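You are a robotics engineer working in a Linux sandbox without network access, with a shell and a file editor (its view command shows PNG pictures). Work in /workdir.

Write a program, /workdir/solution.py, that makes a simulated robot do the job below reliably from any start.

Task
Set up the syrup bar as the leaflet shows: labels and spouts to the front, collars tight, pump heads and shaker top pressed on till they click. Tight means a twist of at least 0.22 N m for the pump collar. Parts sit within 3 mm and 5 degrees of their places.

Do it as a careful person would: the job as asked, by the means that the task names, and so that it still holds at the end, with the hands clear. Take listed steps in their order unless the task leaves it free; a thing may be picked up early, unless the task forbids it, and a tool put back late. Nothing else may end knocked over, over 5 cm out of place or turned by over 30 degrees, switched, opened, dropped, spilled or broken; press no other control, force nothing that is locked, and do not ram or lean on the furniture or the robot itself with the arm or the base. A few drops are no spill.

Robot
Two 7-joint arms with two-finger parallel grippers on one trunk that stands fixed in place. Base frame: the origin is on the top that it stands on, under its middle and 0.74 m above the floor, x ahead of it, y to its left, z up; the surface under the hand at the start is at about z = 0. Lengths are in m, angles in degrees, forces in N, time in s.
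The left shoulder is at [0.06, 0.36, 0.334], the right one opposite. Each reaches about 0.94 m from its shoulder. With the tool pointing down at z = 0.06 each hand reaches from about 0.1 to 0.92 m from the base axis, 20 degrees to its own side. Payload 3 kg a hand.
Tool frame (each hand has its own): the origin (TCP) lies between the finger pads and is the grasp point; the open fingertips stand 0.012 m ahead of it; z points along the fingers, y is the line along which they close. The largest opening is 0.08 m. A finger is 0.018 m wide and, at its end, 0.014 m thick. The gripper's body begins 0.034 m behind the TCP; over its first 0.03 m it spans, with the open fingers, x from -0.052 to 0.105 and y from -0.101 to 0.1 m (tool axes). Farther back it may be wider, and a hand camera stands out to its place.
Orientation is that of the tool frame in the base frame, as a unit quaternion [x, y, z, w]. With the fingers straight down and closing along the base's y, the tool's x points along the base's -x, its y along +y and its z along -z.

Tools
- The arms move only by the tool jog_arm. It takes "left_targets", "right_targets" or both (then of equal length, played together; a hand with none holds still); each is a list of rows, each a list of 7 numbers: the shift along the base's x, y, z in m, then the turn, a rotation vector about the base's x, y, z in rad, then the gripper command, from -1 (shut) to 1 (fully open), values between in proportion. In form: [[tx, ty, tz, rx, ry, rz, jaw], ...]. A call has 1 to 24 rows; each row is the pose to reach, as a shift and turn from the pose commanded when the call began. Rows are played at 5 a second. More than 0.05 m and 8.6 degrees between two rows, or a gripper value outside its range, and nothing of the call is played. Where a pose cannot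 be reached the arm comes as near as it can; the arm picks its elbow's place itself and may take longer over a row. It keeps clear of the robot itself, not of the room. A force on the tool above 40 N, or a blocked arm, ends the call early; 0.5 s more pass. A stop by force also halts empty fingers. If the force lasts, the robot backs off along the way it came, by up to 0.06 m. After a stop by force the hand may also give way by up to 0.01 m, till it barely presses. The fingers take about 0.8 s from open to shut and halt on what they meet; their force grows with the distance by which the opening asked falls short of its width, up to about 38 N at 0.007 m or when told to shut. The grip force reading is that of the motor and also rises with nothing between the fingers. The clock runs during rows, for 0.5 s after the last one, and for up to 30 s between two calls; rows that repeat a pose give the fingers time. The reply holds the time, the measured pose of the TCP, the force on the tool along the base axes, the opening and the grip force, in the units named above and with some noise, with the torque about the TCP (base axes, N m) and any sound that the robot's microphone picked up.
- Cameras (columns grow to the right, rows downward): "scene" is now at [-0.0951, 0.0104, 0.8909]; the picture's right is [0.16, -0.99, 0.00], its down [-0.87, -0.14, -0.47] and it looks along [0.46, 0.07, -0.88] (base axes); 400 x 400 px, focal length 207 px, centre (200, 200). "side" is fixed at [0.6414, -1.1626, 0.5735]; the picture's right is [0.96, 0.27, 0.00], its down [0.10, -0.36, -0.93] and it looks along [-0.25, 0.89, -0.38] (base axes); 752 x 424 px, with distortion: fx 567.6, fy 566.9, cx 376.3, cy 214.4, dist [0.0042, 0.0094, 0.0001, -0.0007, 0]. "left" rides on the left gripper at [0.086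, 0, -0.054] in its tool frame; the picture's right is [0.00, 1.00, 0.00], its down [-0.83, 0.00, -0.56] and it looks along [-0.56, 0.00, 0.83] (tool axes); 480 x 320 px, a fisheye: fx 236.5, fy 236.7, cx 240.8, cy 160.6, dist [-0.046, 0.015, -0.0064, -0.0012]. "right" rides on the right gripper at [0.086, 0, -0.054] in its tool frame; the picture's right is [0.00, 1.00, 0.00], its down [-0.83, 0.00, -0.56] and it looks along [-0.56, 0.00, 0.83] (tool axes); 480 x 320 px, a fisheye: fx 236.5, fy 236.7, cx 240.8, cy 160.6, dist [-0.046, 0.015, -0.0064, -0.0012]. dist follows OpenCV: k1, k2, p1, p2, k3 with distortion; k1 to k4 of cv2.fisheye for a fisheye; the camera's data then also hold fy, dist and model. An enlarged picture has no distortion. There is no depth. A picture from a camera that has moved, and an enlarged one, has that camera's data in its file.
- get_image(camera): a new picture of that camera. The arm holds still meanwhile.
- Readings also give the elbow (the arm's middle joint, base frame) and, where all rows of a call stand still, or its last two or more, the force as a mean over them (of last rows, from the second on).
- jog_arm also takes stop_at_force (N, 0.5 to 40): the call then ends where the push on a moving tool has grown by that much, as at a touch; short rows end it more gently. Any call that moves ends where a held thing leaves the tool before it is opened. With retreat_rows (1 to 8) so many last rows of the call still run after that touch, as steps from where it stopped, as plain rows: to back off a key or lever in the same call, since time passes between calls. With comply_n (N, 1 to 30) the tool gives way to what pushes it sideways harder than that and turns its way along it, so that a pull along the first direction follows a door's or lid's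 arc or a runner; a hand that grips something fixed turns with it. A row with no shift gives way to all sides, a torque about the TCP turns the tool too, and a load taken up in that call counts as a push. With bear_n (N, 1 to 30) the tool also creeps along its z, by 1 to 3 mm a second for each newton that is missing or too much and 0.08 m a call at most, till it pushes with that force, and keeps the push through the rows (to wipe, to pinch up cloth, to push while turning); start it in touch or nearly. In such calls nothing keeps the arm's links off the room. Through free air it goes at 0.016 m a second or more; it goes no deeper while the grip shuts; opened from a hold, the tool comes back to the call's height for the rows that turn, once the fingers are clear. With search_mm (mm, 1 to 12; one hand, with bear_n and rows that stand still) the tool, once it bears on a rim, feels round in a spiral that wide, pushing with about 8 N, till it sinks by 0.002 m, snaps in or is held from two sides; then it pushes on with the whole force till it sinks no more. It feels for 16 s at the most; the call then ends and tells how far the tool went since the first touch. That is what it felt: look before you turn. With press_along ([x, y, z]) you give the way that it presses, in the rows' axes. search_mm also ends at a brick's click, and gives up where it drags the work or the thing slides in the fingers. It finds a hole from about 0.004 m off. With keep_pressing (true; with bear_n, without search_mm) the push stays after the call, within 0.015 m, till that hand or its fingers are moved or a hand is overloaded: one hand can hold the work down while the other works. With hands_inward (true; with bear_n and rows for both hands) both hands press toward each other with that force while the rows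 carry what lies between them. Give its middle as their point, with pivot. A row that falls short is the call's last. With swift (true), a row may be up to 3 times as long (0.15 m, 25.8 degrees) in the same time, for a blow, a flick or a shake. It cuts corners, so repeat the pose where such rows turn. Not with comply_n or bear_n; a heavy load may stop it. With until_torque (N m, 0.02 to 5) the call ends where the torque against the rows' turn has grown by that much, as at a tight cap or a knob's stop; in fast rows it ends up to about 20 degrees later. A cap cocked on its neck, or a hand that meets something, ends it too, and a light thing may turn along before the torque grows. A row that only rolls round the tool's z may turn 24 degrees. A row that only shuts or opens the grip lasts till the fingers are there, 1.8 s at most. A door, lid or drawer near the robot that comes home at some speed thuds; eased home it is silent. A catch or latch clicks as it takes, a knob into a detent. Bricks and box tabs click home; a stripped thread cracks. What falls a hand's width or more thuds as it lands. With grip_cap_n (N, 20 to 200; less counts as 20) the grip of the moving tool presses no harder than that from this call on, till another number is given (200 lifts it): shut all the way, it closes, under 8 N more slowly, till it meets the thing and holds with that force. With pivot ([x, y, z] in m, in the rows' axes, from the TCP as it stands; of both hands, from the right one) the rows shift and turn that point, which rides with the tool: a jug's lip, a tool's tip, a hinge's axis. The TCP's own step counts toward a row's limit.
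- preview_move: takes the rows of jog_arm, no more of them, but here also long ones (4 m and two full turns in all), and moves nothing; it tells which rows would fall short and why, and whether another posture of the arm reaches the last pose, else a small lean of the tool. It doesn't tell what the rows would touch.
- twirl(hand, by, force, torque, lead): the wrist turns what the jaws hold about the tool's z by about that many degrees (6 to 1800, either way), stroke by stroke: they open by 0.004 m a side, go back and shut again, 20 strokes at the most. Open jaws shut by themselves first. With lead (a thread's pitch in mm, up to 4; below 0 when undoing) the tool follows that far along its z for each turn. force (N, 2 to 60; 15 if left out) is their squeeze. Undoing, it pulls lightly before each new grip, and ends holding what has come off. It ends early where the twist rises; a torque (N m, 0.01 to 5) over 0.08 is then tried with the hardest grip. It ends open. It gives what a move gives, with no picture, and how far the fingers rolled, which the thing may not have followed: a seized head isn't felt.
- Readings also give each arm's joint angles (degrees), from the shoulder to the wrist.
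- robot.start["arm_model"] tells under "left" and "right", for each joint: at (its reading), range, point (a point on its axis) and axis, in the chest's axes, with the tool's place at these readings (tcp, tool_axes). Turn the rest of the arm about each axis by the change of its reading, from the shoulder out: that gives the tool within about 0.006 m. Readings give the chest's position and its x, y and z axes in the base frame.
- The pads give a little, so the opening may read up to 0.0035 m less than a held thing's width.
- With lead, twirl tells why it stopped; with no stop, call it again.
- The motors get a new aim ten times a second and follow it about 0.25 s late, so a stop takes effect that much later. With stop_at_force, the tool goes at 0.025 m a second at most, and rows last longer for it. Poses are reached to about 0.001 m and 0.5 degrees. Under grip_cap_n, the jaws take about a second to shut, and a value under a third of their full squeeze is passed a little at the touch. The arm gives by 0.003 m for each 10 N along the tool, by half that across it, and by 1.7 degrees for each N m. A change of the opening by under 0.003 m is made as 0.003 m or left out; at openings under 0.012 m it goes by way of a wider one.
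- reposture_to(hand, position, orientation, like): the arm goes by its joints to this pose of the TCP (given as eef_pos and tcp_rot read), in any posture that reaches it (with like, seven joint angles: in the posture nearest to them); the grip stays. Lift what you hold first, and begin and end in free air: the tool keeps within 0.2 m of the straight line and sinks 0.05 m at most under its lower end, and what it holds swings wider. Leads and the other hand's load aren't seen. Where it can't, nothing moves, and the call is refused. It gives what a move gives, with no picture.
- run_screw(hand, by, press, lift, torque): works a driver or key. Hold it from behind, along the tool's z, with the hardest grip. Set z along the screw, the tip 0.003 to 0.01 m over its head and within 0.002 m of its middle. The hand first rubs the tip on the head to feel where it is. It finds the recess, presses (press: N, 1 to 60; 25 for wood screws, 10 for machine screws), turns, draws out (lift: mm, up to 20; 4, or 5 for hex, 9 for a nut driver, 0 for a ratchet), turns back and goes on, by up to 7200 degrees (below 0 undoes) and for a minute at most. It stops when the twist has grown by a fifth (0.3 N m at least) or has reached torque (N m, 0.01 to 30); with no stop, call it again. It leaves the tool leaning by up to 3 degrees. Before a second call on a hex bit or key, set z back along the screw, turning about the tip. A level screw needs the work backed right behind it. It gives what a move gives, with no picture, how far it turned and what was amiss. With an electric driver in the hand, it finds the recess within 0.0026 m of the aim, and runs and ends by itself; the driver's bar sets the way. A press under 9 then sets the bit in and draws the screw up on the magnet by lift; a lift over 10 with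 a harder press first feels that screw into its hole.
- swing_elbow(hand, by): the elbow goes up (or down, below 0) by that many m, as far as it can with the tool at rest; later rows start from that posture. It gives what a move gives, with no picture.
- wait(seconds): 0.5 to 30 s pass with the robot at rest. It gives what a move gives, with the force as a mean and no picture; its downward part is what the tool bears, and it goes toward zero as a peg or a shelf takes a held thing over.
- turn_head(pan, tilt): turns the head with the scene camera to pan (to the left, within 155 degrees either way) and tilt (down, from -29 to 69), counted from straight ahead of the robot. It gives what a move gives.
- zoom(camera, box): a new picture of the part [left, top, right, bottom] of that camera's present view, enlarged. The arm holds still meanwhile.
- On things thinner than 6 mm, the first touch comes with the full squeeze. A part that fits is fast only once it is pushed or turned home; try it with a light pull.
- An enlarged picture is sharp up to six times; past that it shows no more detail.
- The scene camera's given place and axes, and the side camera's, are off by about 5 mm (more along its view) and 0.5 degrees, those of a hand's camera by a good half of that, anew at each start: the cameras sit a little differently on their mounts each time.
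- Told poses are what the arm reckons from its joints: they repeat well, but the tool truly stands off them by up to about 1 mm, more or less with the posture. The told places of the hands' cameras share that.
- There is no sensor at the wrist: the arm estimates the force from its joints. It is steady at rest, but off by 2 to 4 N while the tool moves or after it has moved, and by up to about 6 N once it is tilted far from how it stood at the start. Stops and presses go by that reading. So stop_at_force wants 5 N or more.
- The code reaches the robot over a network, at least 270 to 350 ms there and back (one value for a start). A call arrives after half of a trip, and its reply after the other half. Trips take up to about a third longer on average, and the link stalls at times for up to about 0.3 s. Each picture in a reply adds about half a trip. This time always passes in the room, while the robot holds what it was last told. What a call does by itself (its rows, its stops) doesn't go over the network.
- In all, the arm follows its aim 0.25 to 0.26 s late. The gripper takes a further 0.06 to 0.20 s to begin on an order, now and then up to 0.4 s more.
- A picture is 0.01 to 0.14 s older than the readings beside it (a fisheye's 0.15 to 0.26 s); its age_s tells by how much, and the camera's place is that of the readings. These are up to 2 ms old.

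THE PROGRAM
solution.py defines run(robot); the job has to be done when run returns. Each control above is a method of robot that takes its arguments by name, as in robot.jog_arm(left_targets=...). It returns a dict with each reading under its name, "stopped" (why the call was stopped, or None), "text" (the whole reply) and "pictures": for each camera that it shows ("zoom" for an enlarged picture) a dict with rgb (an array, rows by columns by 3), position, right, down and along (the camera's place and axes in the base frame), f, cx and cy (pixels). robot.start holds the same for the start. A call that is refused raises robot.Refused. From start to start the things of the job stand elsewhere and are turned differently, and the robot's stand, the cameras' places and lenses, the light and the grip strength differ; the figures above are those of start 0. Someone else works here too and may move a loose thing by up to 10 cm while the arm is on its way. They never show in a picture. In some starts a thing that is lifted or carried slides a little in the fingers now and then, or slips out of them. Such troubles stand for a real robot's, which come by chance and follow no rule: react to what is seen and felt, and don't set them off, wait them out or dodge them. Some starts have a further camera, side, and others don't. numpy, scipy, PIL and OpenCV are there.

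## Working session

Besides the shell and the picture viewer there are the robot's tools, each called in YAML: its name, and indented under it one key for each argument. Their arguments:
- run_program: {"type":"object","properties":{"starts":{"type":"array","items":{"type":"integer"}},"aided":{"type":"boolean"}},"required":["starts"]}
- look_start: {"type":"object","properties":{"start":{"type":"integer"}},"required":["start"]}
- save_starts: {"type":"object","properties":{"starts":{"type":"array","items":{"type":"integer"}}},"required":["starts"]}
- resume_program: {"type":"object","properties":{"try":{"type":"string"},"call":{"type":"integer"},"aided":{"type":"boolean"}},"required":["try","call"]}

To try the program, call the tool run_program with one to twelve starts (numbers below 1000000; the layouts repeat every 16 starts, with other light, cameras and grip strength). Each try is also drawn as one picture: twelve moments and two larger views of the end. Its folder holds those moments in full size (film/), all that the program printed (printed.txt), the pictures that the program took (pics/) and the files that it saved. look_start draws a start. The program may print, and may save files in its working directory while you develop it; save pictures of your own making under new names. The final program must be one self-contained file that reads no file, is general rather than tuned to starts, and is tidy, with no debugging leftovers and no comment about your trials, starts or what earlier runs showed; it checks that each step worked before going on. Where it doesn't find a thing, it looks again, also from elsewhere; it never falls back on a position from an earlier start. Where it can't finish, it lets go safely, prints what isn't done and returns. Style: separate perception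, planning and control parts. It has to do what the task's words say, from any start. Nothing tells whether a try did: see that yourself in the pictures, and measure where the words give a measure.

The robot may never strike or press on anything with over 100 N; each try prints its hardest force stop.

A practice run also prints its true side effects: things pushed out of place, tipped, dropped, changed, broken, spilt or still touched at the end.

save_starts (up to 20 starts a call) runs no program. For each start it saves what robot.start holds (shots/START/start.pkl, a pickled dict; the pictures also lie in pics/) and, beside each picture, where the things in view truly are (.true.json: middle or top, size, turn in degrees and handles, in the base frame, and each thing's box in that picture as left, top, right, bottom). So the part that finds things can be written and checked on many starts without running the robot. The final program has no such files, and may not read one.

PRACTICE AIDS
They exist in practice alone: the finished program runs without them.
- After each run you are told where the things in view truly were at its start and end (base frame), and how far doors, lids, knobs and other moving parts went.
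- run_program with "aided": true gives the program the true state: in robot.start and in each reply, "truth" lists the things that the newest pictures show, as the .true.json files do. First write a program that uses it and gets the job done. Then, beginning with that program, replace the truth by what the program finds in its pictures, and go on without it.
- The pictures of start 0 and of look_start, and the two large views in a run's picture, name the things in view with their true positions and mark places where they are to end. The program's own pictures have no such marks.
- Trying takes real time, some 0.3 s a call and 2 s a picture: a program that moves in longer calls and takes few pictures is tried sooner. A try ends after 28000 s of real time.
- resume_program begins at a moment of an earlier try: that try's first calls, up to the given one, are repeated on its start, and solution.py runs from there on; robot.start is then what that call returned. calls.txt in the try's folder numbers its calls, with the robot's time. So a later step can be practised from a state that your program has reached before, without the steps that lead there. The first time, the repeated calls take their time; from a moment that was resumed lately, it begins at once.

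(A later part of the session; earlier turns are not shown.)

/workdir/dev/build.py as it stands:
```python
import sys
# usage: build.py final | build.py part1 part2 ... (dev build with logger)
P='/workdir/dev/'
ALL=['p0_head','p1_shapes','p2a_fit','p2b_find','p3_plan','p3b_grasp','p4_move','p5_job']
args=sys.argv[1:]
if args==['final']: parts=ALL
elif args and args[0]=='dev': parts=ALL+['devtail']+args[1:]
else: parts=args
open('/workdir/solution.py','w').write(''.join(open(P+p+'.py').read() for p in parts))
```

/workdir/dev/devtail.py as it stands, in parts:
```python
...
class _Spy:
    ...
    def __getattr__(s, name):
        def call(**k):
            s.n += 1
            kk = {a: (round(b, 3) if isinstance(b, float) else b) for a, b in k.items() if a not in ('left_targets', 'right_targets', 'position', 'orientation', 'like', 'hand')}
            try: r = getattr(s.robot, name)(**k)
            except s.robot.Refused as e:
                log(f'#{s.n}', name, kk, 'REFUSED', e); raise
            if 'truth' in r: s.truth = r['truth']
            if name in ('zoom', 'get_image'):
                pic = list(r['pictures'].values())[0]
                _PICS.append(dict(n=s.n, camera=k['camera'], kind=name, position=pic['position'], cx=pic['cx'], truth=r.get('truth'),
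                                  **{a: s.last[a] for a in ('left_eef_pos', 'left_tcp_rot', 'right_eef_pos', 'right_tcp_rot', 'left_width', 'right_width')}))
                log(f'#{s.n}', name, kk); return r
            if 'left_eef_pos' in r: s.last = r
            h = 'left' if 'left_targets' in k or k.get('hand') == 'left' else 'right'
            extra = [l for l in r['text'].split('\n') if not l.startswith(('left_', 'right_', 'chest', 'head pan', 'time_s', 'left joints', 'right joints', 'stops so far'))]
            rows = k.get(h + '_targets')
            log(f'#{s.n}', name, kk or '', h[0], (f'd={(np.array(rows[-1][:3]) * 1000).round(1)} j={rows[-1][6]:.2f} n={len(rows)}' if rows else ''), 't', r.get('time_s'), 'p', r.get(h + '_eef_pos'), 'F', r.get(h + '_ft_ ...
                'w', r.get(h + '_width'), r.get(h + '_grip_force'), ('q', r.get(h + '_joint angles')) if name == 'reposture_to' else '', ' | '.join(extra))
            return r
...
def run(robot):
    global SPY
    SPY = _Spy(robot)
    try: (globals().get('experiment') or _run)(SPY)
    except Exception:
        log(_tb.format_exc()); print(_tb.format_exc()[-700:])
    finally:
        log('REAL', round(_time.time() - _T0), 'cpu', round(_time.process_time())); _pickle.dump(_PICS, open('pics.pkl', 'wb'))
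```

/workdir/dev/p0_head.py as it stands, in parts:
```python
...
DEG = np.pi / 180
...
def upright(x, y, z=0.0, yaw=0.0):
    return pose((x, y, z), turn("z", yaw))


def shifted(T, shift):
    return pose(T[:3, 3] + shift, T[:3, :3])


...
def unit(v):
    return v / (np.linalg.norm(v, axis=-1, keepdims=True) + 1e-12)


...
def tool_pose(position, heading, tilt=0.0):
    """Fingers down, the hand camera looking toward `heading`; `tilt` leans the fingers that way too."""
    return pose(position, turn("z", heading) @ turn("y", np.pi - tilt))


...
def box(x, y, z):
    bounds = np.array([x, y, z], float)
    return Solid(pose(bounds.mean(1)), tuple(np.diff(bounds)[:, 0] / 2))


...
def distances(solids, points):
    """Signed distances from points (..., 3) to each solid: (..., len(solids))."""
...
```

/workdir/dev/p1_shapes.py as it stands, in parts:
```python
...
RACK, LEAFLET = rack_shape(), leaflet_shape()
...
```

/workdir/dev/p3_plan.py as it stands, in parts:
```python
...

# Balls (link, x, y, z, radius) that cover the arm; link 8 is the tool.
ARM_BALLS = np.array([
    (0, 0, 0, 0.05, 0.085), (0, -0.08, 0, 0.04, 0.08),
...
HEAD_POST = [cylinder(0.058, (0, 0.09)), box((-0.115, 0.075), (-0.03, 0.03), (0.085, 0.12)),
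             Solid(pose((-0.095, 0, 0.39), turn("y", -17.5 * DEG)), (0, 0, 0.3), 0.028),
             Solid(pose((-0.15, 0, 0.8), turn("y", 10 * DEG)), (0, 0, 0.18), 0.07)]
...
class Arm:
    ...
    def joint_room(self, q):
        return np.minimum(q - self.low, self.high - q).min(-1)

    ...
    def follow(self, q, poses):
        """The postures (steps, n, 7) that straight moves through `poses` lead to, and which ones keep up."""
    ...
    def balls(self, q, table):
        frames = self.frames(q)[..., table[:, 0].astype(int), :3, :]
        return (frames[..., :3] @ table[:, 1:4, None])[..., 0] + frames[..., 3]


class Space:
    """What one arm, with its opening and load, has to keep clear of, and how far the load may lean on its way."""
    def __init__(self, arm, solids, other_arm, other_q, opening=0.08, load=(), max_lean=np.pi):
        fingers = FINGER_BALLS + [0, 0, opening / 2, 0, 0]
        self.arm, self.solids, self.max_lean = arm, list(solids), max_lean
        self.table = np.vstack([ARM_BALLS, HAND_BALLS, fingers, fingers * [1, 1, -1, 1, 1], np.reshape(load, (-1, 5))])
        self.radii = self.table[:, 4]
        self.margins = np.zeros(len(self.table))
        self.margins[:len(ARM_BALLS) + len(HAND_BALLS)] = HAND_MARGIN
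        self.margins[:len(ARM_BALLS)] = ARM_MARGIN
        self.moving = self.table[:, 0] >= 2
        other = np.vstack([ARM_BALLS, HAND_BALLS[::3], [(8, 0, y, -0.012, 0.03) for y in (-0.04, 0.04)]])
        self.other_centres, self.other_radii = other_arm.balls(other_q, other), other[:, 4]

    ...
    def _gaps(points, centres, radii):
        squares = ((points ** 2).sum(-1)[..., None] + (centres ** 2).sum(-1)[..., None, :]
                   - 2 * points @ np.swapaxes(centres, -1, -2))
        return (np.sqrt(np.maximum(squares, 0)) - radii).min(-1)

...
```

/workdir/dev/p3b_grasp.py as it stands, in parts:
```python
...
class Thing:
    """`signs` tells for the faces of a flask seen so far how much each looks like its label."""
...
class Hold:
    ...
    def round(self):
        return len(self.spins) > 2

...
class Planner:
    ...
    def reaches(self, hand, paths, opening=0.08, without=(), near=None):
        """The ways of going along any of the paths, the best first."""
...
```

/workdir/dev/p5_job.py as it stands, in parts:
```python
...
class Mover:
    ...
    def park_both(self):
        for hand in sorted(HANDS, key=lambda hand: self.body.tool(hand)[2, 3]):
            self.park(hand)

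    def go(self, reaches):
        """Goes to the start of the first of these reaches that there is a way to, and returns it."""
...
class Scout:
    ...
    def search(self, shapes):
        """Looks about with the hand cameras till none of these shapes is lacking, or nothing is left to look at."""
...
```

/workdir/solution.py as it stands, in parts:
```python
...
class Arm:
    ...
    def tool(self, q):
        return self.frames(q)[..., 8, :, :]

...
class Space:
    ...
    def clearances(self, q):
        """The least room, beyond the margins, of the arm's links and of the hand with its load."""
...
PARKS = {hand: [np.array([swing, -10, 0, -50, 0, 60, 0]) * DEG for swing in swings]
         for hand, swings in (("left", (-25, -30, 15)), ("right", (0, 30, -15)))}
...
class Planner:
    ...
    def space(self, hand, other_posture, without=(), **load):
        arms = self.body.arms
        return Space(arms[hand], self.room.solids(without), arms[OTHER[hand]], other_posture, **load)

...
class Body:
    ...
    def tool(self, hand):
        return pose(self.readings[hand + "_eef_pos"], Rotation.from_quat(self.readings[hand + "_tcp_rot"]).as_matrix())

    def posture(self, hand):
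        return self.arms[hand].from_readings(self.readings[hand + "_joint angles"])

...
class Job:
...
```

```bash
        body.move(hand, backed(grasp(), STANDOFF - 0.015))
        if body.move(hand, grasp(), stop_at_force=10)["stopped"]:
            raise Trouble(f"the hand met something over the {thing.shape.name}")
        self.scout.inspect(hand, thing, 0.003, 2 * DEG)
        body.settle(hand, grasp(), 0.0005)
        held = inverse(body.tool(hand)) @ thing.pose
        body.grip(hand, 0.0)
        if abs(body.width(hand) - hold.width + 0.001) > 0.004:
            raise Trouble(f"the {thing.shape.name} is not in the hand")
        if thing.shape is TROUGH and held[1, 3] * inverse(grip)[1, 3] > 0 and held[0, 0] * inverse(grip)[0, 0] < 0:
            held = held @ upright(0, 0, 0, np.pi)
        self.mover.loads[hand] = thing, held
        body.move(hand, raised(body.tool(hand), hold.lift), 0.015)
        return hand

    def targets(self, site):
        return [site.pose @ upright(0, 0, 0, spin) for spin in (SPINS if HOLDS[site.shape].round else [0.0])]

    def aim(self, hand, site):
        """Measures the held part and its site. Returns the tool pose that seats it."""
        body, (thing, held), base = self.body, self.mover.loads[hand], site.base.thing
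        thing.pose = body.tool(hand) @ held
        own = apply(thing.pose, np.vstack(thing.shape.creases)[:, :3])
        there = apply(base.pose, np.vstack(base.shape.creases)[:, :3])
        there = there[np.linalg.norm(there - site.pose[:3, 3], axis=1) < (0.16 if base.shape is not PUMP else 0.06)]
        picture = self.scout.cameras.closeup(hand, np.vstack([own, there]), 0.008, [thing, base])
        blockers = list(picture.blockers)
        fit = locate_in_hand(thing.shape, thing.pose, body.tool(hand), picture)
        change = inverse(body.tool(hand)) @ fit.pose @ inverse(held)
        log('   in hand', round(fit.support, 2), fit.count, change[:3, 3] * 1000, np.degrees(Rotation.from_matrix(change[:3, :3]).as_rotvec()), truth_error(thing.shape, fit.pose))
        if fit.support < 0.25:
            raise Trouble(f"the {thing.shape.name} is not seen in the hand")
        thing.pose, held = fit.pose, inverse(body.tool(hand)) @ fit.pose
        self.mover.loads[hand] = thing, held
        picture.blockers = blockers + moved(thing.shape.bulk + thing.shape.opaque, thing.pose)
        if not self.scout.measure(base, picture, 0.005, 1 * DEG if base.shape is STAND else 4 * DEG):
            raise Trouble(f"the {base.shape.name} is not where it was")
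        target = site.pose
        if HOLDS[thing.shape].round:
            target = upright(*target[:3, 3], yaw_of(thing.pose))
        return target @ inverse(held)

    def bring(self, hand, site):
        """Brings the held part to just above its site. Returns the tool pose that seats it."""
        thing, held = self.mover.loads[hand]
        self.mover.go(self.planner.placings(hand, thing, inverse(held), self.targets(site), site.looks[0]))
        seated = self.aim(hand, site)
        for height in site.looks[1:]:
            self.body.settle(hand, raised(seated, site.looks[0]), 0.0015)
            self.body.move(hand, raised(seated, height), stop_at_force=8)
            self.body.settle(hand, raised(seated, height), 0.0005)
            seated = self.aim(hand, site)
        self.body.settle(hand, raised(seated, site.looks[-1]), 0.001)
        self.body.move(hand, raised(seated, site.entry + 0.003), stop_at_force=8)
        self.body.settle(hand, raised(seated, site.entry + 0.003), 0.00025, 0.15 * DEG if thing.shape is TROUGH else 0.4 * DEG)
        return seated

    def insert(self, hand, site, seated):
        body = self.body
        body.move(hand, raised(seated, -0.004), 0.002, stop_at_force=7)
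        left = body.tool(hand)[2, 3] - seated[2, 3]
        log('   left', round(left * 1000, 1), (body.tool(hand)[:2, 3] - seated[:2, 3]) * 1000)
        if left > 0.002:
            body.jog(hand, np.zeros((4, 6)), bear_n=12, search_mm=4, press_along=[0, 0, -1])
            log('   left', round((body.tool(hand)[2, 3] - seated[2, 3]) * 1000, 1), (body.tool(hand)[:2, 3] - seated[:2, 3]) * 1000)

    def release(self, hand):
        thing, held = self.mover.loads[hand]
        self.body.grip(hand, HOLDS[thing.shape].opening)
        self.mover.loads[hand] = None
        self.body.move(hand, backed(self.body.tool(hand), STANDOFF))

    def fetch(self, site):
        loose = [thing for thing in self.room.all(site.shape) if not thing.placed]
        thing = min(loose, key=lambda thing: apart(thing.pose, site.pose))
        if thing.shape in FLASKS:
            self.scout.read_label(thing)
        plan = self.planner.transfer(thing, self.targets(site), site.looks[0], TILTS[:1] if thing.shape is COLLAR else TILTS)
        if plan is None:
            raise Trouble("no plan")
        return thing, self.pick(thing, *plan)

    def fill(self, site):
        log('==', site.name)
        thing, hand = self.fetch(site)
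        seated = self.bring(hand, site)
        self.insert(hand, site, seated)
        self.release(hand)
        site.thing, thing.pose, thing.placed = thing, site.pose, True
        self.scout.inspect(hand, thing, 0.004)


def run(robot):
    job = Job(robot)
    job.sites = leaflet_steps(job.scout.explore())
    for site in job.sites:
        job.fill(site)
E
python3 - <<'E'
s=open('/workdir/dev/build.py').read()
s=s.replace("ALL=['p0_head','p1_shapes','p2_see','p3_plan','p4_move','p5_job']","ALL=['p0_head','p1_shapes','p2a_fit','p2b_find','p3_plan','p3b_grasp','p4_move','p5_job']")
open('/workdir/dev/build.py','w').write(s)
s=open('/workdir/dev/devtail.py').read()
s=s.replace("_run = run if","""def truth_error(shape, T):
    n = 'syrup stand' if shape is STAND else shape.name.replace(' flask', ' syrup flask')
    c = {STAND: (0, 0, .022), TROUGH: (0, 0, .01), PUMP: (0, 0, .078), COLLAR: (0, 0, .0085), HEAD: (0, -.0205, .0105), SHAKER: (0, 0, .034), TOP: (0, 0, .008)}.get(shape, (0, 0, .0675))
    P = apply(T, c); L = [t for t in SPY.truth if t['name'] == n]
    if not L: return ''
    t = min(L, key=lambda t: np.linalg.norm(P - t['centre']))
    if np.linalg.norm(P - t['centre']) > .03: return ''
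    return f"ERR {(P - t['centre']) * 1000} yaw {np.degrees(wrap(yaw_of(T) - t['yaw'] * DEG, shape.symmetry or 1e-6)):.1f} tilt {np.degrees(lean_of(T)):.1f}/{t['tilt']}"
def show_room(room):
    log('area', room.area.tolist())
    for t in room.things: log('  ', t.shape.name, t.pose[:3, 3] * 1000, round(np.degrees(yaw_of(t.pose))), {k: round(float(v), 2) for k, v in t.signs.items()} or '', truth_error(t.shape, t.pose))
_run = run if""")
open('/workdir/dev/devtail.py','w').write(s)
E
cat > dev/x1.py <<'E'

def experiment(robot):
    job = Job(robot)
    job.sites = leaflet_steps(job.scout.explore())
    show_room(job.room); log('cpu', _time.process_time())
    for c, m in job.scout.cameras.mounts.items(): log(c, m[:3, 3] * 1000, np.degrees(Rotation.from_matrix(m[:3, :3]).as_rotvec()))
    for site in job.sites[:9]:
        job.fill(site); log('cpu', _time.process_time())
E
python3 dev/build.py dev x1; python3 -c "import ast;ast.parse(open('solution.py').read())"; python3 --version
```

```text
Python 3.13.15
```

run_program:
  starts: [0]
  aided: true

```text
start 0: the program ran to its end; ended at 1 s after 1 calls; force stops 0; side effects: none; picture: runs/008_start0/film.png
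truly, at the start (base frame, m): syrup stand middle [0.432, 0.036, 0.022], turned -90.0 degrees; drip trough middle [0.323, 0.049, 0.01], turned -90.0 degrees; cake batter syrup flask middle [0.605, 0.294, 0.068], turned 87.0 degrees; pump middle [0.488, -0.254, 0.084], turned -92.0 degrees; chocolate syrup flask middle [0.335, 0.304, 0.068], turned 155.0 degrees; pump middle [0.486, -0.306, 0.084], turned -92.0 degrees; raspberry syrup flask middle [0.313, 0.541, 0.068], turned 54.0 degrees; pump middle [0.485, -0.358, 0.084], turned -92.0 degrees; mint syrup flask middle [0.101, 0.201, 0.068], turned -18.0 degrees; pump middle [0.483, -0.41, 0.084], turned -92.0 degrees; sprinkle shaker middle [0.418, 0.443, 0.034], turned -180.0 degrees; pump collar middle [0.208, -0.178, 0.009], turned -122.0 degrees; pump head middle [0.353, -0.217, 0.011], turned -10.0 degrees; pump collar middle [0.258, -0.303, 0.009], turned -68.0 degrees; pump head middle [0.384, -0.378, 0.011], turned 140.0 degrees; pump collar middle [0.179, -0.299, 0.009], turned -75.0 degrees
truly, at the end (base frame, m): syrup stand middle [0.432, 0.036, 0.022], turned -90.0 degrees; drip trough middle [0.323, 0.049, 0.01], turned -90.0 degrees; cake batter syrup flask middle [0.605, 0.294, 0.068], turned 87.0 degrees; pump middle [0.488, -0.254, 0.084], turned -92.0 degrees; chocolate syrup flask middle [0.335, 0.304, 0.068], turned 155.0 degrees; pump middle [0.486, -0.306, 0.084], turned -92.0 degrees; raspberry syrup flask middle [0.313, 0.541, 0.068], turned 54.0 degrees; pump middle [0.485, -0.358, 0.084], turned -92.0 degrees; mint syrup flask middle [0.101, 0.201, 0.068], turned -18.0 degrees; pump middle [0.483, -0.41, 0.084], turned -92.0 degrees; sprinkle shaker middle [0.418, 0.443, 0.034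], turned -180.0 degrees; pump collar middle [0.208, -0.178, 0.009], turned -122.0 degrees; pump head middle [0.353, -0.217, 0.011], turned -10.0 degrees; pump collar middle [0.258, -0.303, 0.009], turned -68.0 degrees; pump head middle [0.384, -0.378, 0.011], turned 140.0 degrees; pump collar middle [0.179, -0.299, 0.009], turned -75.0 degrees
Traceback (most recent call last):
  File "solution.py", line 1675, in run
    try: (globals().get('experiment') or _run)(SPY)
         ~~~~~~~~~~~~~~~~~~~~~~~~~~~~~~~~~~~~~^^^^^
  File "solution.py", line 1683, in experiment
    job.sites = leaflet_steps(job.scout.explore())
                              ~~~~~~~~~~~~~~~~~^^
  File "solution.py", line 1368, in explore
    self.mover.park_both()
    ~~~~~~~~~~~~~~~~~~~~^^
  File "solution.py", line 1339, in park_both
    self.park(hand)
    ~~~~~~~~~^^^^^^
  File "solution.py", line 1334, in park
    raise Trouble(f"there is no way to park the {hand} arm")
<run_path>.Trouble: there is no way to park the right arm
```

```bash
cd /workdir; export OMP_NUM_THREADS=1 OPENBLAS_NUM_THREADS=1; wc -l solution.py dev/p*.py; cat > dev/t9.py <<'E'
import pickle,time
def log(*a): print(*a)
exec(''.join(open('/workdir/dev/'+p+'.py').read() for p in ['p0_head','p1_shapes','p2a_fit','p2b_find','p3_plan','p3b_grasp','p4_move','p5_job']))
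np.set_printoptions(precision=3,suppress=True,linewidth=200)
class R: start=pickle.load(open('shots/0/start.pkl','rb'))
job=Job(R); job.room.unknown_height=.27; job.room.area[1,1]=.6
b=job.body; sp=job.planner.space('right',b.posture('left'))
q=b.posture('right')+np.linspace(0,1,9)[:,None]*(PARKS['right'][0]-b.posture('right'))
print(sp.clearances(q)); print(b.arms['right'].tool(q)[:,:3,3])
E
python3 dev/t9.py
```

```text
  1687 solution.py
   125 dev/p0_head.py
   146 dev/p1_shapes.py
   264 dev/p2a_fit.py
   152 dev/p2b_find.py
   286 dev/p3_plan.py
   216 dev/p3b_grasp.py
   113 dev/p4_move.py
   327 dev/p5_job.py
  3316 total
(array([-0.008, -0.008, -0.008, -0.008, -0.008, -0.008, -0.008, -0.008, -0.008]), array([0.046, 0.078, 0.078, 0.091, 0.116, 0.152, 0.2  , 0.25 , 0.233]))
[[ 0.634 -0.123  0.329]
 [ 0.649 -0.151  0.403]
 [ 0.651 -0.182  0.478]
 [ 0.641 -0.216  0.552]
 [ 0.619 -0.25   0.622]
 [ 0.585 -0.282  0.688]
 [ 0.54  -0.313  0.748]
 [ 0.486 -0.339  0.799]
 [ 0.423 -0.36   0.842]]
```

```bash
cd /workdir; python3 - <<'E'
s=open('dev/p3_plan.py').read()
s=s.replace("self.moving = self.table[:, 0] >= 2","self.moving = np.arange(len(self.table)) >= SHOULDER_BALLS")
s=s.replace("# Balls (link, x, y, z, radius) that cover the arm; link 8 is the tool.\n","# Balls (link, x, y, z, radius) that cover the arm; link 8 is the tool. The first ones stay round the shoulder.\nSHOULDER_BALLS = 8\n")
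open('dev/p3_plan.py','w').write(s)
E
python3 dev/build.py dev x1
```

```text
(no output)
```

run_program:
  starts: [0]
  aided: true

```text
start 0: the program ran to its end; ended at 89 s after 40 calls; force stops 0; side effects: none; picture: runs/009_start0/film.png
truly, at the start (base frame, m): syrup stand middle [0.432, 0.036, 0.022], turned -90.0 degrees; drip trough middle [0.323, 0.049, 0.01], turned -90.0 degrees; cake batter syrup flask middle [0.605, 0.294, 0.068], turned 87.0 degrees; pump middle [0.488, -0.254, 0.084], turned -92.0 degrees; chocolate syrup flask middle [0.335, 0.304, 0.068], turned 155.0 degrees; pump middle [0.486, -0.306, 0.084], turned -92.0 degrees; raspberry syrup flask middle [0.313, 0.541, 0.068], turned 54.0 degrees; pump middle [0.485, -0.358, 0.084], turned -92.0 degrees; mint syrup flask middle [0.101, 0.201, 0.068], turned -18.0 degrees; pump middle [0.483, -0.41, 0.084], turned -92.0 degrees; sprinkle shaker middle [0.418, 0.443, 0.034], turned -180.0 degrees; pump collar middle [0.208, -0.178, 0.009], turned -122.0 degrees; pump head middle [0.353, -0.217, 0.011], turned -10.0 degrees; pump collar middle [0.258, -0.303, 0.009], turned -68.0 degrees; pump head middle [0.384, -0.378, 0.011], turned 140.0 degrees; pump collar middle [0.179, -0.299, 0.009], turned -75.0 degrees
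truly, at the end (base frame, m): syrup stand middle [0.432, 0.036, 0.022], turned -90.0 degrees; drip trough middle [0.323, 0.049, 0.01], turned -90.0 degrees; cake batter syrup flask middle [0.605, 0.294, 0.068], turned 87.0 degrees; pump middle [0.488, -0.254, 0.084], turned -92.0 degrees; chocolate syrup flask middle [0.335, 0.304, 0.068], turned 155.0 degrees; pump middle [0.486, -0.306, 0.084], turned -92.0 degrees; raspberry syrup flask middle [0.313, 0.541, 0.068], turned 54.0 degrees; pump middle [0.485, -0.358, 0.084], turned -92.0 degrees; mint syrup flask middle [0.101, 0.201, 0.068], turned -18.0 degrees; pump middle [0.483, -0.41, 0.084], turned -92.0 degrees; sprinkle shaker middle [0.418, 0.443, 0.034], turned -180.0 degrees; pump collar middle [0.208, -0.178, 0.009], turned -122.0 degrees; pump head middle [0.353, -0.217, 0.011], turned -10.0 degrees; pump collar middle [0.258, -0.303, 0.009], turned -68.0 degrees; pump head middle [0.384, -0.378, 0.011], turned 140.0 degrees; pump collar middle [0.179, -0.299, 0.009], turned -75.0 degrees
~~~~~~~~~^^^^^^^^^^^
  File "solution.py", line 1459, in search
    self.look_round(self.mover.go(views).hand, point)
                    ~~~~~~~~~~~~~^^^^^^^
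  File "solution.py", line 1348, in go
    self.body.follow(reach.hand, way)
    ~~~~~~~~~~~~~~~~^^^^^^^^^^^^^^^^^
  File "solution.py", line 1255, in follow
    reply = self.call("reposture_to", hand=hand, position=T[:3, 3].tolist(), like=arm.to_readings(q).tolist(),
                      orientation=Rotation.from_matrix(T[:3, :3]).as_quat().tolist())
  File "solution.py", line 1209, in call
    raise Trouble(f"{name} was refused: {refusal}") from None
<run_path>.Trouble: reposture_to was refused: it found no way there; nothing moved
```

```bash
cd /workdir; cut -c1-250 runs/009_start0/log.txt | grep -v "zoom {'camera': 'scene'" | head -120
```

```text
#1 turn_head {'pan': 0, 'tilt': 62} r  t 1.3 p [0.635, -0.1234, 0.3292] F [0.0, 0.0, 0.0] T [0.01, 0.01, 0.0] w 0.08 0.1  
#2 reposture_to  r  t 4.6 p [0.4243, -0.3595, 0.8419] F [-0.2, 0.9, -0.4] T [-0.05, -0.09, -0.08] w 0.08 0.0 ('q', [6.5, -10.1, -4.4, 50.3, -1.7, 119.8, 1.2]) 
#3 reposture_to  l  t 8.1 p [0.3886, 0.2063, 0.8424] F [0.7, 0.0, 0.6] T [0.21, 0.22, -0.16] w 0.08 0.0 ('q', [19.4, -10.2, 4.0, 50.2, 1.2, 119.9, -0.9]) 
#12 reposture_to  r  t 23.9 p [0.4233, -0.3604, 0.8422] F [0.2, 1.6, -1.0] T [-0.03, 0.03, -0.15] w 0.08 0.0 ('q', [6.5, -10.3, -4.5, 50.3, -1.6, 119.8, 1.1]) 
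#13 reposture_to  l  t 27.7 p [0.4538, 0.1773, 0.1957] F [-1.1, -1.2, -1.3] T [0.17, -0.3, -0.06] w 0.08 0.0 ('q', [20.5, -6.3, 4.5, 148.8, 0.6, 37.6, -90.9]) 
#14 zoom {'camera': 'left', 'box': [135, 55, 346, 266]}
#15 reposture_to  r  t 30.4 p [0.4238, -0.36, 0.8425] F [1.4, 0.9, -1.5] T [0.14, 0.29, -0.04] w 0.08 0.2 ('q', [6.5, -10.0, -4.5, 49.9, -1.6, 120.0, 1.1]) 
#16 reposture_to  l  t 31.7 p [0.453, 0.1778, 0.2554] F [-0.8, -0.7, -1.6] T [0.1, -0.2, -0.06] w 0.08 0.0 ('q', [20.6, -13.6, 4.3, 145.9, 1.2, 47.7, -91.3]) 
#17 reposture_to  l  t 34.9 p [0.4617, -0.1196, 0.2554] F [0.0, -0.2, -0.7] T [0.1, -0.05, -0.08] w 0.08 0.1 ('q', [21.2, 20.2, 31.6, 106.5, -12.5, 56.6, -187.1]) 
#18 reposture_to  l  t 36.1 p [0.4612, -0.1202, 0.1955] F [0.0, -0.2, -0.1] T [0.01, 0.02, 0.0] w 0.08 0.0 ('q', [22.3, 25.3, 30.1, 108.9, -16.2, 49.9, -184.6]) 
#19 zoom {'camera': 'left', 'box': [135, 55, 346, 266]}
#20 reposture_to  l  t 42.8 p [0.3895, 0.207, 0.8427] F [0.7, -0.3, 0.5] T [0.16, 0.03, -0.1] w 0.08 0.1 ('q', [22.9, -10.1, 1.3, 50.0, 0.7, 119.9, -0.4]) 
#21 reposture_to  r  t 46.3 p [0.4228, 0.1462, 0.3377] F [0.2, -0.2, -1.5] T [0.33, 0.03, -0.09] w 0.08 0.3 ('q', [71.4, 10.0, -21.5, 107.7, 20.4, 58.2, 105.7]) 
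#22 reposture_to  r  t 47.6 p [0.423, 0.1461, 0.2083] F [-0.4, 1.7, -1.9] T [0.12, -0.13, -0.03] w 0.08 0.2 ('q', [71.4, 19.5, -20.3, 114.7, 29.9, 43.4, 96.3]) 
#23 zoom {'camera': 'right', 'box': [134, 55, 345, 266]}
#24 reposture_to  r  t 50.1 p [0.4219, 0.147, 0.2685] F [-0.7, 0.6, -2.3] T [0.13, 0.02, -0.18] w 0.08 0.0 ('q', [72.1, 14.3, -21.5, 112.6, 24.7, 49.6, 101.2]) 
#25 reposture_to  r  t 54.2 p [0.3966, -0.1175, 0.256] F [-1.7, -0.7, -0.1] T [0.28, -0.06, -0.07] w 0.08 0.0 ('q', [26.9, -17.1, 8.9, 149.1, 3.9, 47.8, -32.0]) 
#26 reposture_to  r  t 55.5 p [0.3966, -0.1179, 0.1953] F [-0.2, -0.1, -1.1] T [0.09, 0.08, 0.04] w 0.08 0.0 ('q', [26.4, -9.6, 9.7, 152.4, 2.6, 37.0, -30.8]) 
#27 zoom {'camera': 'right', 'box': [135, 55, 346, 266]}
#28 reposture_to  r  t 58.3 p [0.3965, -0.117, 0.2557] F [0.7, -0.1, -1.1] T [0.02, 0.1, -0.04] w 0.08 0.1 ('q', [26.7, -17.1, 9.2, 149.2, 3.6, 47.6, -31.6]) 
#29 reposture_to  r  t 62.1 p [0.424, -0.3602, 0.8421] F [1.2, -0.2, -1.9] T [-0.09, 0.04, -0.02] w 0.08 0.1 ('q', [6.5, -10.2, -4.5, 50.3, -1.6, 119.7, 0.7]) 
#38 reposture_to  r  t 86.6 p [0.4234, -0.3603, 0.8423] F [0.6, -0.7, -1.7] T [0.13, 0.01, -0.07] w 0.08 0.0 ('q', [6.5, -10.4, -4.5, 50.6, -1.6, 119.6, 0.6]) 
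#39 reposture_to  l  t 88.8 p [0.2372, -0.3114, 0.3443] F [-0.4, 0.6, -1.3] T [-0.01, -0.17, -0.06] w 0.08 0.1 ('q', [66.2, 27.0, 11.9, 79.5, -5.8, 74.2, -41.7]) 
#40 reposture_to {} REFUSED it found no way there; nothing moved
Traceback (most recent call last):
  File "solution.py", line 1676, in run
    try: (globals().get('experiment') or _run)(SPY)
         ~~~~~~~~~~~~~~~~~~~~~~~~~~~~~~~~~~~~~^^^^^
  File "solution.py", line 1684, in experiment
    job.sites = leaflet_steps(job.scout.explore())
                              ~~~~~~~~~~~~~~~~~^^
  File "solution.py", line 1385, in explore
    self.search(INVENTORY)
    ~~~~~~~~~~~^^^^^^^^^^^
  File "solution.py", line 1459, in search
    self.look_round(self.mover.go(views).hand, point)
                    ~~~~~~~~~~~~~^^^^^^^
  File "solution.py", line 1348, in go
    self.body.follow(reach.hand, way)
    ~~~~~~~~~~~~~~~~^^^^^^^^^^^^^^^^^
  File "solution.py", line 1255, in follow
    reply = self.call("reposture_to", hand=hand, position=T[:3, 3].tolist(), like=arm.to_readings(q).tolist(),
  File "solution.py", line 1209, in call
    raise Trouble(f"{name} was refused: {refusal}") from None
<run_path>.Trouble: reposture_to was refused: it found no way there; nothing moved

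REAL 60 cpu 35
```

```bash
cd /workdir; cat > dev/x2.py <<'E'

def experiment(robot):
    job = Job(robot); body, mover, planner = job.body, job.mover, job.planner
    job.room.unknown_height = 0.17; job.room.area[1, 1] = 0.66
    job.room.things.append(Thing(LEAFLET, upright(0.53, 0.036, 0, -90 * DEG)))
    mover.park_both(); out = []
    h = 'right'
    for start, aim in (((0.3, -0.12), (0.06, -0.36)), ((0.38, -0.36), (0.06, -0.36)), ((0.3, -0.6), (0.06, -0.36)), ((0.3, 0.1), (0.06, 0.36)), ((0.25, 0.0), (-0.05, 0.0))):
        for heading, tilt in ((0, 0), (90, 0), (180, 0), (-90, 0), (45, -30), (0, -30)):
            T = tool_pose((*start, 0.2), heading * DEG, tilt * DEG)
            R = planner.reaches(h, [[T]])
            if not R: continue
            try: mover.go(R)
            except Trouble as e: log(e); continue
            for dz in (-0.18, -0.07, 0.05):
                d = np.r_[unit(np.subtract(aim, start)), 0]
                steps = [np.r_[0, 0, dz, 0, 0, 0]] + [np.r_[d * (0.02 + 0.012 * k) + [0, 0, dz], 0, 0, 0] for k in range(23)]
                r = body.robot.robot.preview_move(right_targets=[[*map(float, s), 1] for s in steps])
                out.append(dict(q=body.posture(h), other=body.posture('left'), T=body.tool(h), steps=steps, text=r['text'], keys=[k for k in r], tag=(start, heading, tilt, dz)))
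    _pickle.dump(out, open('out.pkl', 'wb'))
E
python3 - <<'E'
s=open('/workdir/dev/devtail.py').read()
s=s.replace("log(f'#{s.n}', name, kk, 'REFUSED', e); raise","log(f'#{s.n}', name, kk, 'REFUSED', e, k.get('hand'), np.round(k.get('position', 0), 3).tolist(), np.round(k.get('like', 0), 1).tolist()); raise")
s=s.replace("('q', r.get(h + '_joint angles')) if name == 'reposture_to' else ''","f\"q {r.get(h + '_joint angles')} dq {np.abs(np.array(r.get(h + '_joint angles')) - k['like']).max():.0f}\" if name == 'reposture_to' else ''")
s=s.replace("print(_tb.format_exc()[-700:])","print(_tb.format_exc()[-200:])")
open('/workdir/dev/devtail.py','w').write(s)
E
python3 dev/build.py dev x2
```

```text
(no output)
```

run_program:
  starts: [0]
  aided: true

```text
start 0: the program ran to its end; ended at 187 s after 162 calls; force stops 0; side effects: none; picture: runs/010_start0/film.png
truly, at the start (base frame, m): syrup stand middle [0.432, 0.036, 0.022], turned -90.0 degrees; drip trough middle [0.323, 0.049, 0.01], turned -90.0 degrees; cake batter syrup flask middle [0.605, 0.294, 0.068], turned 87.0 degrees; pump middle [0.488, -0.254, 0.084], turned -92.0 degrees; chocolate syrup flask middle [0.335, 0.304, 0.068], turned 155.0 degrees; pump middle [0.486, -0.306, 0.084], turned -92.0 degrees; raspberry syrup flask middle [0.313, 0.541, 0.068], turned 54.0 degrees; pump middle [0.485, -0.358, 0.084], turned -92.0 degrees; mint syrup flask middle [0.101, 0.201, 0.068], turned -18.0 degrees; pump middle [0.483, -0.41, 0.084], turned -92.0 degrees; sprinkle shaker middle [0.418, 0.443, 0.034], turned -180.0 degrees; pump collar middle [0.208, -0.178, 0.009], turned -122.0 degrees; pump head middle [0.353, -0.217, 0.011], turned -10.0 degrees; pump collar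 middle [0.258, -0.303, 0.009], turned -68.0 degrees; pump head middle [0.384, -0.378, 0.011], turned 140.0 degrees; pump collar middle [0.179, -0.299, 0.009], turned -75.0 degrees
truly, at the end (base frame, m): syrup stand middle [0.432, 0.036, 0.022], turned -90.0 degrees; drip trough middle [0.323, 0.049, 0.01], turned -90.0 degrees; cake batter syrup flask middle [0.605, 0.294, 0.068], turned 87.0 degrees; pump middle [0.488, -0.254, 0.084], turned -92.0 degrees; chocolate syrup flask middle [0.335, 0.304, 0.068], turned 155.0 degrees; pump middle [0.486, -0.306, 0.084], turned -92.0 degrees; raspberry syrup flask middle [0.313, 0.541, 0.068], turned 54.0 degrees; pump middle [0.485, -0.358, 0.084], turned -92.0 degrees; mint syrup flask middle [0.101, 0.201, 0.068], turned -18.0 degrees; pump middle [0.483, -0.41, 0.084], turned -92.0 degrees; sprinkle shaker middle [0.418, 0.443, 0.034], turned -180.0 degrees; pump collar middle [0.208, -0.178, 0.009], turned -122.0 degrees; pump head middle [0.353, -0.217, 0.011], turned -10.0 degrees; pump collar middle [0.258, -0.303, 0.009], turned -68.0 degrees; pump head middle [0.384, -0.378, 0.011], turned 140.0 degrees; pump collar middle [0.179, -0.299, 0.009], turned -75.0 degrees
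```

```bash
cd /workdir; grep -E "REFUSED|REAL|there" runs/010_start0/log.txt | cut -c1-220; grep -o "dq [0-9]*" runs/010_start0/log.txt | sort | uniq -c; python3 -c "
import pickle
o=pickle.load(open('runs/010_start0/out.pkl','rb')); print(len(o),o[0]['keys'])
for i in (0,40,75): print(o[i]['tag'],o[i]['text'][:1100])"
```

```text
REAL 70 cpu 3
     29 dq 0
     21 dq 1
      1 dq 13
     13 dq 2
      4 dq 3
      2 dq 4
      1 dq 5
      1 dq 7
90 ['stopped', 'text', 'right hand would fall short', 'truth', 'pictures']
((0.3, -0.12), 0, 0, -0.18) right hand would fall short: row 14, 15, 16, 17, 18, 19, 20, 21, 22, 23, 24 (row 14: the arm would meet the robot's body; short by 0.003 m and 0.0 degrees; no clear posture reaches the last pose from here)
((0.3, -0.6), 90, 0, -0.07) right hand would fall short: row 6, 7, 8, 9, 10, 11, 12, 13, 14, 15, 16, 17, 18, 19, 20, 21, 22, 23, 24 (row 6: the arm would meet the robot's body; short by 0.011 m and 0.0 degrees; no clear posture reaches the last pose from here)
((0.25, 0.0), 90, 0, -0.18) right hand would fall short: row 10, 11, 12, 13, 14, 15, 16, 17, 18, 19, 20, 21, 22, 23, 24 (row 10: the arm would meet the robot's body; short by 0.003 m and 0.0 degrees; no clear posture reaches the last pose from here)
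```

```bash
cd /workdir; export OMP_NUM_THREADS=1 OPENBLAS_NUM_THREADS=1; cat > dev/t10.py <<'E'
exec(open('dev/t9.py').read().split('job.room.unknown')[0]); import re
o=pickle.load(open('runs/010_start0/out.pkl','rb')); A=job.body.arms
for e in o:
    m=re.search(r'\(row (\d+): (.*?); short by ([\d.]+) m',e['text'])
    sp=Space(A['right'],[box((-1,1),(-1,1),(-2,-1))],A['left'],e['other'])
    k=int(m[1])-1 if m else 23
    P=[e['T']]+[shifted(e['T'],s[:3]) for s in e['steps'][:k+1]]
    if m and k>0: P[-1]=shifted(P[-1],-unit(e['steps'][k][:3]-e['steps'][k-1][:3])*min(float(m[3]),.012))
    tr,ok=A['right'].follow(e['q'][None],P); q=tr[-1,0]; l,h=sp.clearances(q)
    c=A['right'].balls(q,sp.table); 
    post=distances(HEAD_POST,c).min(-1)-sp.radii; oth=sp._gaps(c,sp.other_centres,sp.other_radii)-sp.radii
    own=np.where(sp.table[:,0]>=5,sp._gaps(c,c[sp.table[:,0]<=2],sp.radii[sp.table[:,0]<=2])-sp.radii,9)
    w=min((('post',post),('oth',oth),('own',own)),key=lambda x:x[1].min()); i=w[1].argmin()
    print(e['tag'][0],*e['tag'][1:],'r',k+1,m[2][-16:] if m else '-',f'{w[0]} {w[1].min()*1000:.0f} ball {i}:{int(sp.table[i,0])} jr {np.degrees(A["right"].joint_room(q)):.0f}')
E
python3 dev/t10.py | paste - - | column -t -s$'\t'
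```

```text
bash: column: command not found
```

```bash
cd /workdir; export OMP_NUM_THREADS=1 OPENBLAS_NUM_THREADS=1; python3 dev/t10.py | sed "s/the robot's body/BODY/; s/, /,/" | paste - - -
```

```text
(0.3,-0.12) 0 0 -0.18 r 14 BODY own 27 ball 26:8 jr 4	(0.3,-0.12) 0 0 -0.07 r 7 at the shoulder) own 33 ball 21:6 jr -2	(0.3,-0.12) 0 0 0.05 r 11 at the shoulder) own 41 ball 46:8 jr -3
(0.3,-0.12) 90 0 -0.18 r 15 BODY own -33 ball 21:6 jr -14	(0.3,-0.12) 90 0 -0.07 r 7 at the shoulder) own 45 ball 16:5 jr -6	(0.3,-0.12) 90 0 0.05 r 11 at the shoulder) own 47 ball 16:5 jr -6
(0.3,-0.12) 180 0 -0.18 r 14 at the shoulder) own 36 ball 38:8 jr -34	(0.3,-0.12) 180 0 -0.07 r 6 BODY own 37 ball 19:5 jr -2	(0.3,-0.12) 180 0 0.05 r 11 at the shoulder) own 44 ball 17:5 jr -4
(0.3,-0.12) -90 0 -0.18 r 14 BODY own 24 ball 22:6 jr -2	(0.3,-0.12) -90 0 -0.07 r 8 at the shoulder) own 33 ball 21:6 jr -1	(0.3,-0.12) -90 0 0.05 r 11 at the shoulder) own 31 ball 27:8 jr -2
(0.3,-0.12) 45 -30 -0.18 r 16 BODY own 25 ball 46:8 jr -0	(0.3,-0.12) 45 -30 -0.07 r 18 at the shoulder) own 11 ball 46:8 jr -8	(0.3,-0.12) 45 -30 0.05 r 18 BODY own 15 ball 46:8 jr 0
(0.3,-0.12) 0 -30 -0.18 r 16 at the shoulder) own 37 ball 26:8 jr -1	(0.3,-0.12) 0 -30 -0.07 r 16 at the shoulder) own 41 ball 16:5 jr -8	(0.3,-0.12) 0 -30 0.05 r 17 BODY own 15 ball 46:8 jr -1
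(0.38,-0.36) 0 0 -0.18 r 10 BODY own 10 ball 21:6 jr -8	(0.38,-0.36) 0 0 -0.07 r 6 at the shoulder) own 45 ball 16:5 jr -6	(0.38,-0.36) 0 0 0.05 r 9 BODY own 50 ball 16:5 jr -5
(0.38,-0.36) 90 0 -0.18 r 10 BODY own 6 ball 21:6 jr -29	(0.38,-0.36) 90 0 -0.07 r 6 at the shoulder) own -0 ball 19:5 jr -3	(0.38,-0.36) 90 0 0.05 r 9 BODY own 38 ball 39:8 jr -3
(0.38,-0.36) 180 0 -0.18 r 15 BODY own -42 ball 21:6 jr -15	(0.38,-0.36) 180 0 -0.07 r 5 BODY own 11 ball 19:5 jr -1	(0.38,-0.36) 180 0 0.05 r 10 at the shoulder) own 42 ball 17:5 jr -4
(0.38,-0.36) -90 0 -0.18 r 11 BODY own 16 ball 26:8 jr 1	(0.38,-0.36) -90 0 -0.07 r 6 at the shoulder) own 35 ball 21:6 jr -1	(0.38,-0.36) -90 0 0.05 r 8 BODY post -1 ball 12:3 jr -0
(0.38,-0.36) 45 -30 -0.18 r 16 at the shoulder) own 10 ball 19:5 jr -3	(0.38,-0.36) 45 -30 -0.07 r 13 BODY own 36 ball 19:5 jr -5	(0.38,-0.36) 45 -30 0.05 r 15 BODY own 28 ball 46:8 jr -1
(0.38,-0.36) 0 -30 -0.18 r 14 at the shoulder) own 28 ball 46:8 jr 0	(0.38,-0.36) 0 -30 -0.07 r 14 BODY own 32 ball 46:8 jr -4	(0.38,-0.36) 0 -30 0.05 r 17 BODY own 22 ball 46:8 jr -0
(0.3,-0.6) 0 0 -0.18 r 16 BODY own -3 ball 21:6 jr -11	(0.3,-0.6) 0 0 -0.07 r 6 BODY own 51 ball 17:5 jr -3	(0.3,-0.6) 0 0 0.05 r 11 at the shoulder) own 47 ball 17:5 jr -5
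(0.3,-0.6) 90 0 -0.18 r 16 BODY own 14 ball 38:8 jr 2	(0.3,-0.6) 90 0 -0.07 r 6 BODY own 0 ball 19:5 jr 1	(0.3,-0.6) 90 0 0.05 r 11 at the shoulder) own 39 ball 39:8 jr -3
(0.3,-0.6) 180 0 -0.18 r 15 BODY own 25 ball 26:8 jr 3	(0.3,-0.6) 180 0 -0.07 r 6 BODY own -1 ball 19:5 jr 1	(0.3,-0.6) 180 0 0.05 r 11 at the shoulder) own 40 ball 19:5 jr -3
(0.3,-0.6) -90 0 -0.18 r 15 BODY own -36 ball 21:6 jr -14	(0.3,-0.6) -90 0 -0.07 r 8 at the shoulder) own 43 ball 16:5 jr -7	(0.3,-0.6) -90 0 0.05 r 11 at the shoulder) own 47 ball 16:5 jr -6
(0.3,-0.6) 45 -30 -0.18 r 12 BODY own 13 ball 19:5 jr 3	(0.3,-0.6) 45 -30 -0.07 r 8 BODY own 39 ball 19:5 jr -0	(0.3,-0.6) 45 -30 0.05 r 12 BODY own 39 ball 38:8 jr -2
(0.3,-0.6) 0 -30 -0.18 r 18 at the shoulder) own 12 ball 20:5 jr -4	(0.3,-0.6) 0 -30 -0.07 r 14 BODY own 48 ball 19:5 jr -4	(0.3,-0.6) 0 -30 0.05 r 17 BODY own 15 ball 46:8 jr -1
(0.3,0.1) 0 0 -0.18 r 16 BODY oth 20 ball 38:8 jr 32	(0.3,0.1) 0 0 -0.07 r 18 BODY oth 24 ball 39:8 jr 31	(0.3,0.1) 0 0 0.05 r 16 et the other arm oth 12 ball 46:8 jr 36
(0.3,0.1) 90 0 -0.18 r 17 BODY oth 17 ball 38:8 jr 58	(0.3,0.1) 90 0 -0.07 r 18 BODY oth 22 ball 23:6 jr 63	(0.3,0.1) 90 0 0.05 r 16 et the other arm oth 9 ball 39:8 jr 62
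(0.3,0.1) 180 0 -0.18 r 15 BODY oth 27 ball 26:8 jr 60	(0.3,0.1) 180 0 -0.07 r 18 BODY oth 22 ball 27:8 jr 62	(0.3,0.1) 180 0 0.05 r 18 et the other arm oth 13 ball 41:8 jr 66
(0.3,0.1) -90 0 -0.18 r 16 BODY oth 22 ball 46:8 jr 44	(0.3,0.1) -90 0 -0.07 r 18 BODY oth 8 ball 25:8 jr 49	(0.3,0.1) -90 0 0.05 r 16 et the other arm oth 11 ball 27:8 jr 41
(0.3,0.1) 45 -30 -0.18 r 13 BODY oth 20 ball 38:8 jr 50	(0.3,0.1) 45 -30 -0.07 r 16 et the other arm oth 15 ball 39:8 jr 58	(0.3,0.1) 45 -30 0.05 r 17 et the other arm oth 7 ball 38:8 jr 66
(0.3,0.1) 0 -30 -0.18 r 18 BODY oth 23 ball 38:8 jr 52	(0.3,0.1) 0 -30 -0.07 r 18 BODY oth 40 ball 46:8 jr 61	(0.3,0.1) 0 -30 0.05 r 19 et the other arm oth 3 ball 46:8 jr 55
(0.25,0.0) 0 0 -0.18 r 10 BODY post -24 ball 46:8 jr 17	(0.25,0.0) 0 0 -0.07 r 13 BODY post -1 ball 46:8 jr 11	(0.25,0.0) 0 0 0.05 r 15 BODY post 9 ball 46:8 jr 16
(0.25,0.0) 90 0 -0.18 r 10 BODY post -38 ball 39:8 jr 16	(0.25,0.0) 90 0 -0.07 r 13 BODY post -2 ball 49:8 jr 11	(0.25,0.0) 90 0 0.05 r 15 BODY post 11 ball 38:8 jr 16
(0.25,0.0) 180 0 -0.18 r 15 BODY post -32 ball 43:8 jr 14	(0.25,0.0) 180 0 -0.07 r 17 BODY post 3 ball 42:8 jr 10	(0.25,0.0) 180 0 0.05 r 20 BODY post 11 ball 42:8 jr 16
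(0.25,0.0) -90 0 -0.18 r 11 BODY post -39 ball 27:8 jr -28	(0.25,0.0) -90 0 -0.07 r 13 BODY post -3 ball 52:8 jr 12	(0.25,0.0) -90 0 0.05 r 15 BODY post 13 ball 26:8 jr 16
(0.25,0.0) 45 -30 -0.18 r 15 BODY post -17 ball 46:8 jr 30	(0.25,0.0) 45 -30 -0.07 r 18 BODY post -2 ball 49:8 jr 27	(0.25,0.0) 45 -30 0.05 r 21 BODY post 5 ball 49:8 jr 31
(0.25,0.0) 0 -30 -0.18 r 16 BODY post -29 ball 46:8 jr 23	(0.25,0.0) 0 -30 -0.07 r 18 BODY post -7 ball 46:8 jr 17	(0.25,0.0) 0 -30 0.05 r 20 BODY post 4 ball 46:8 jr 18
```

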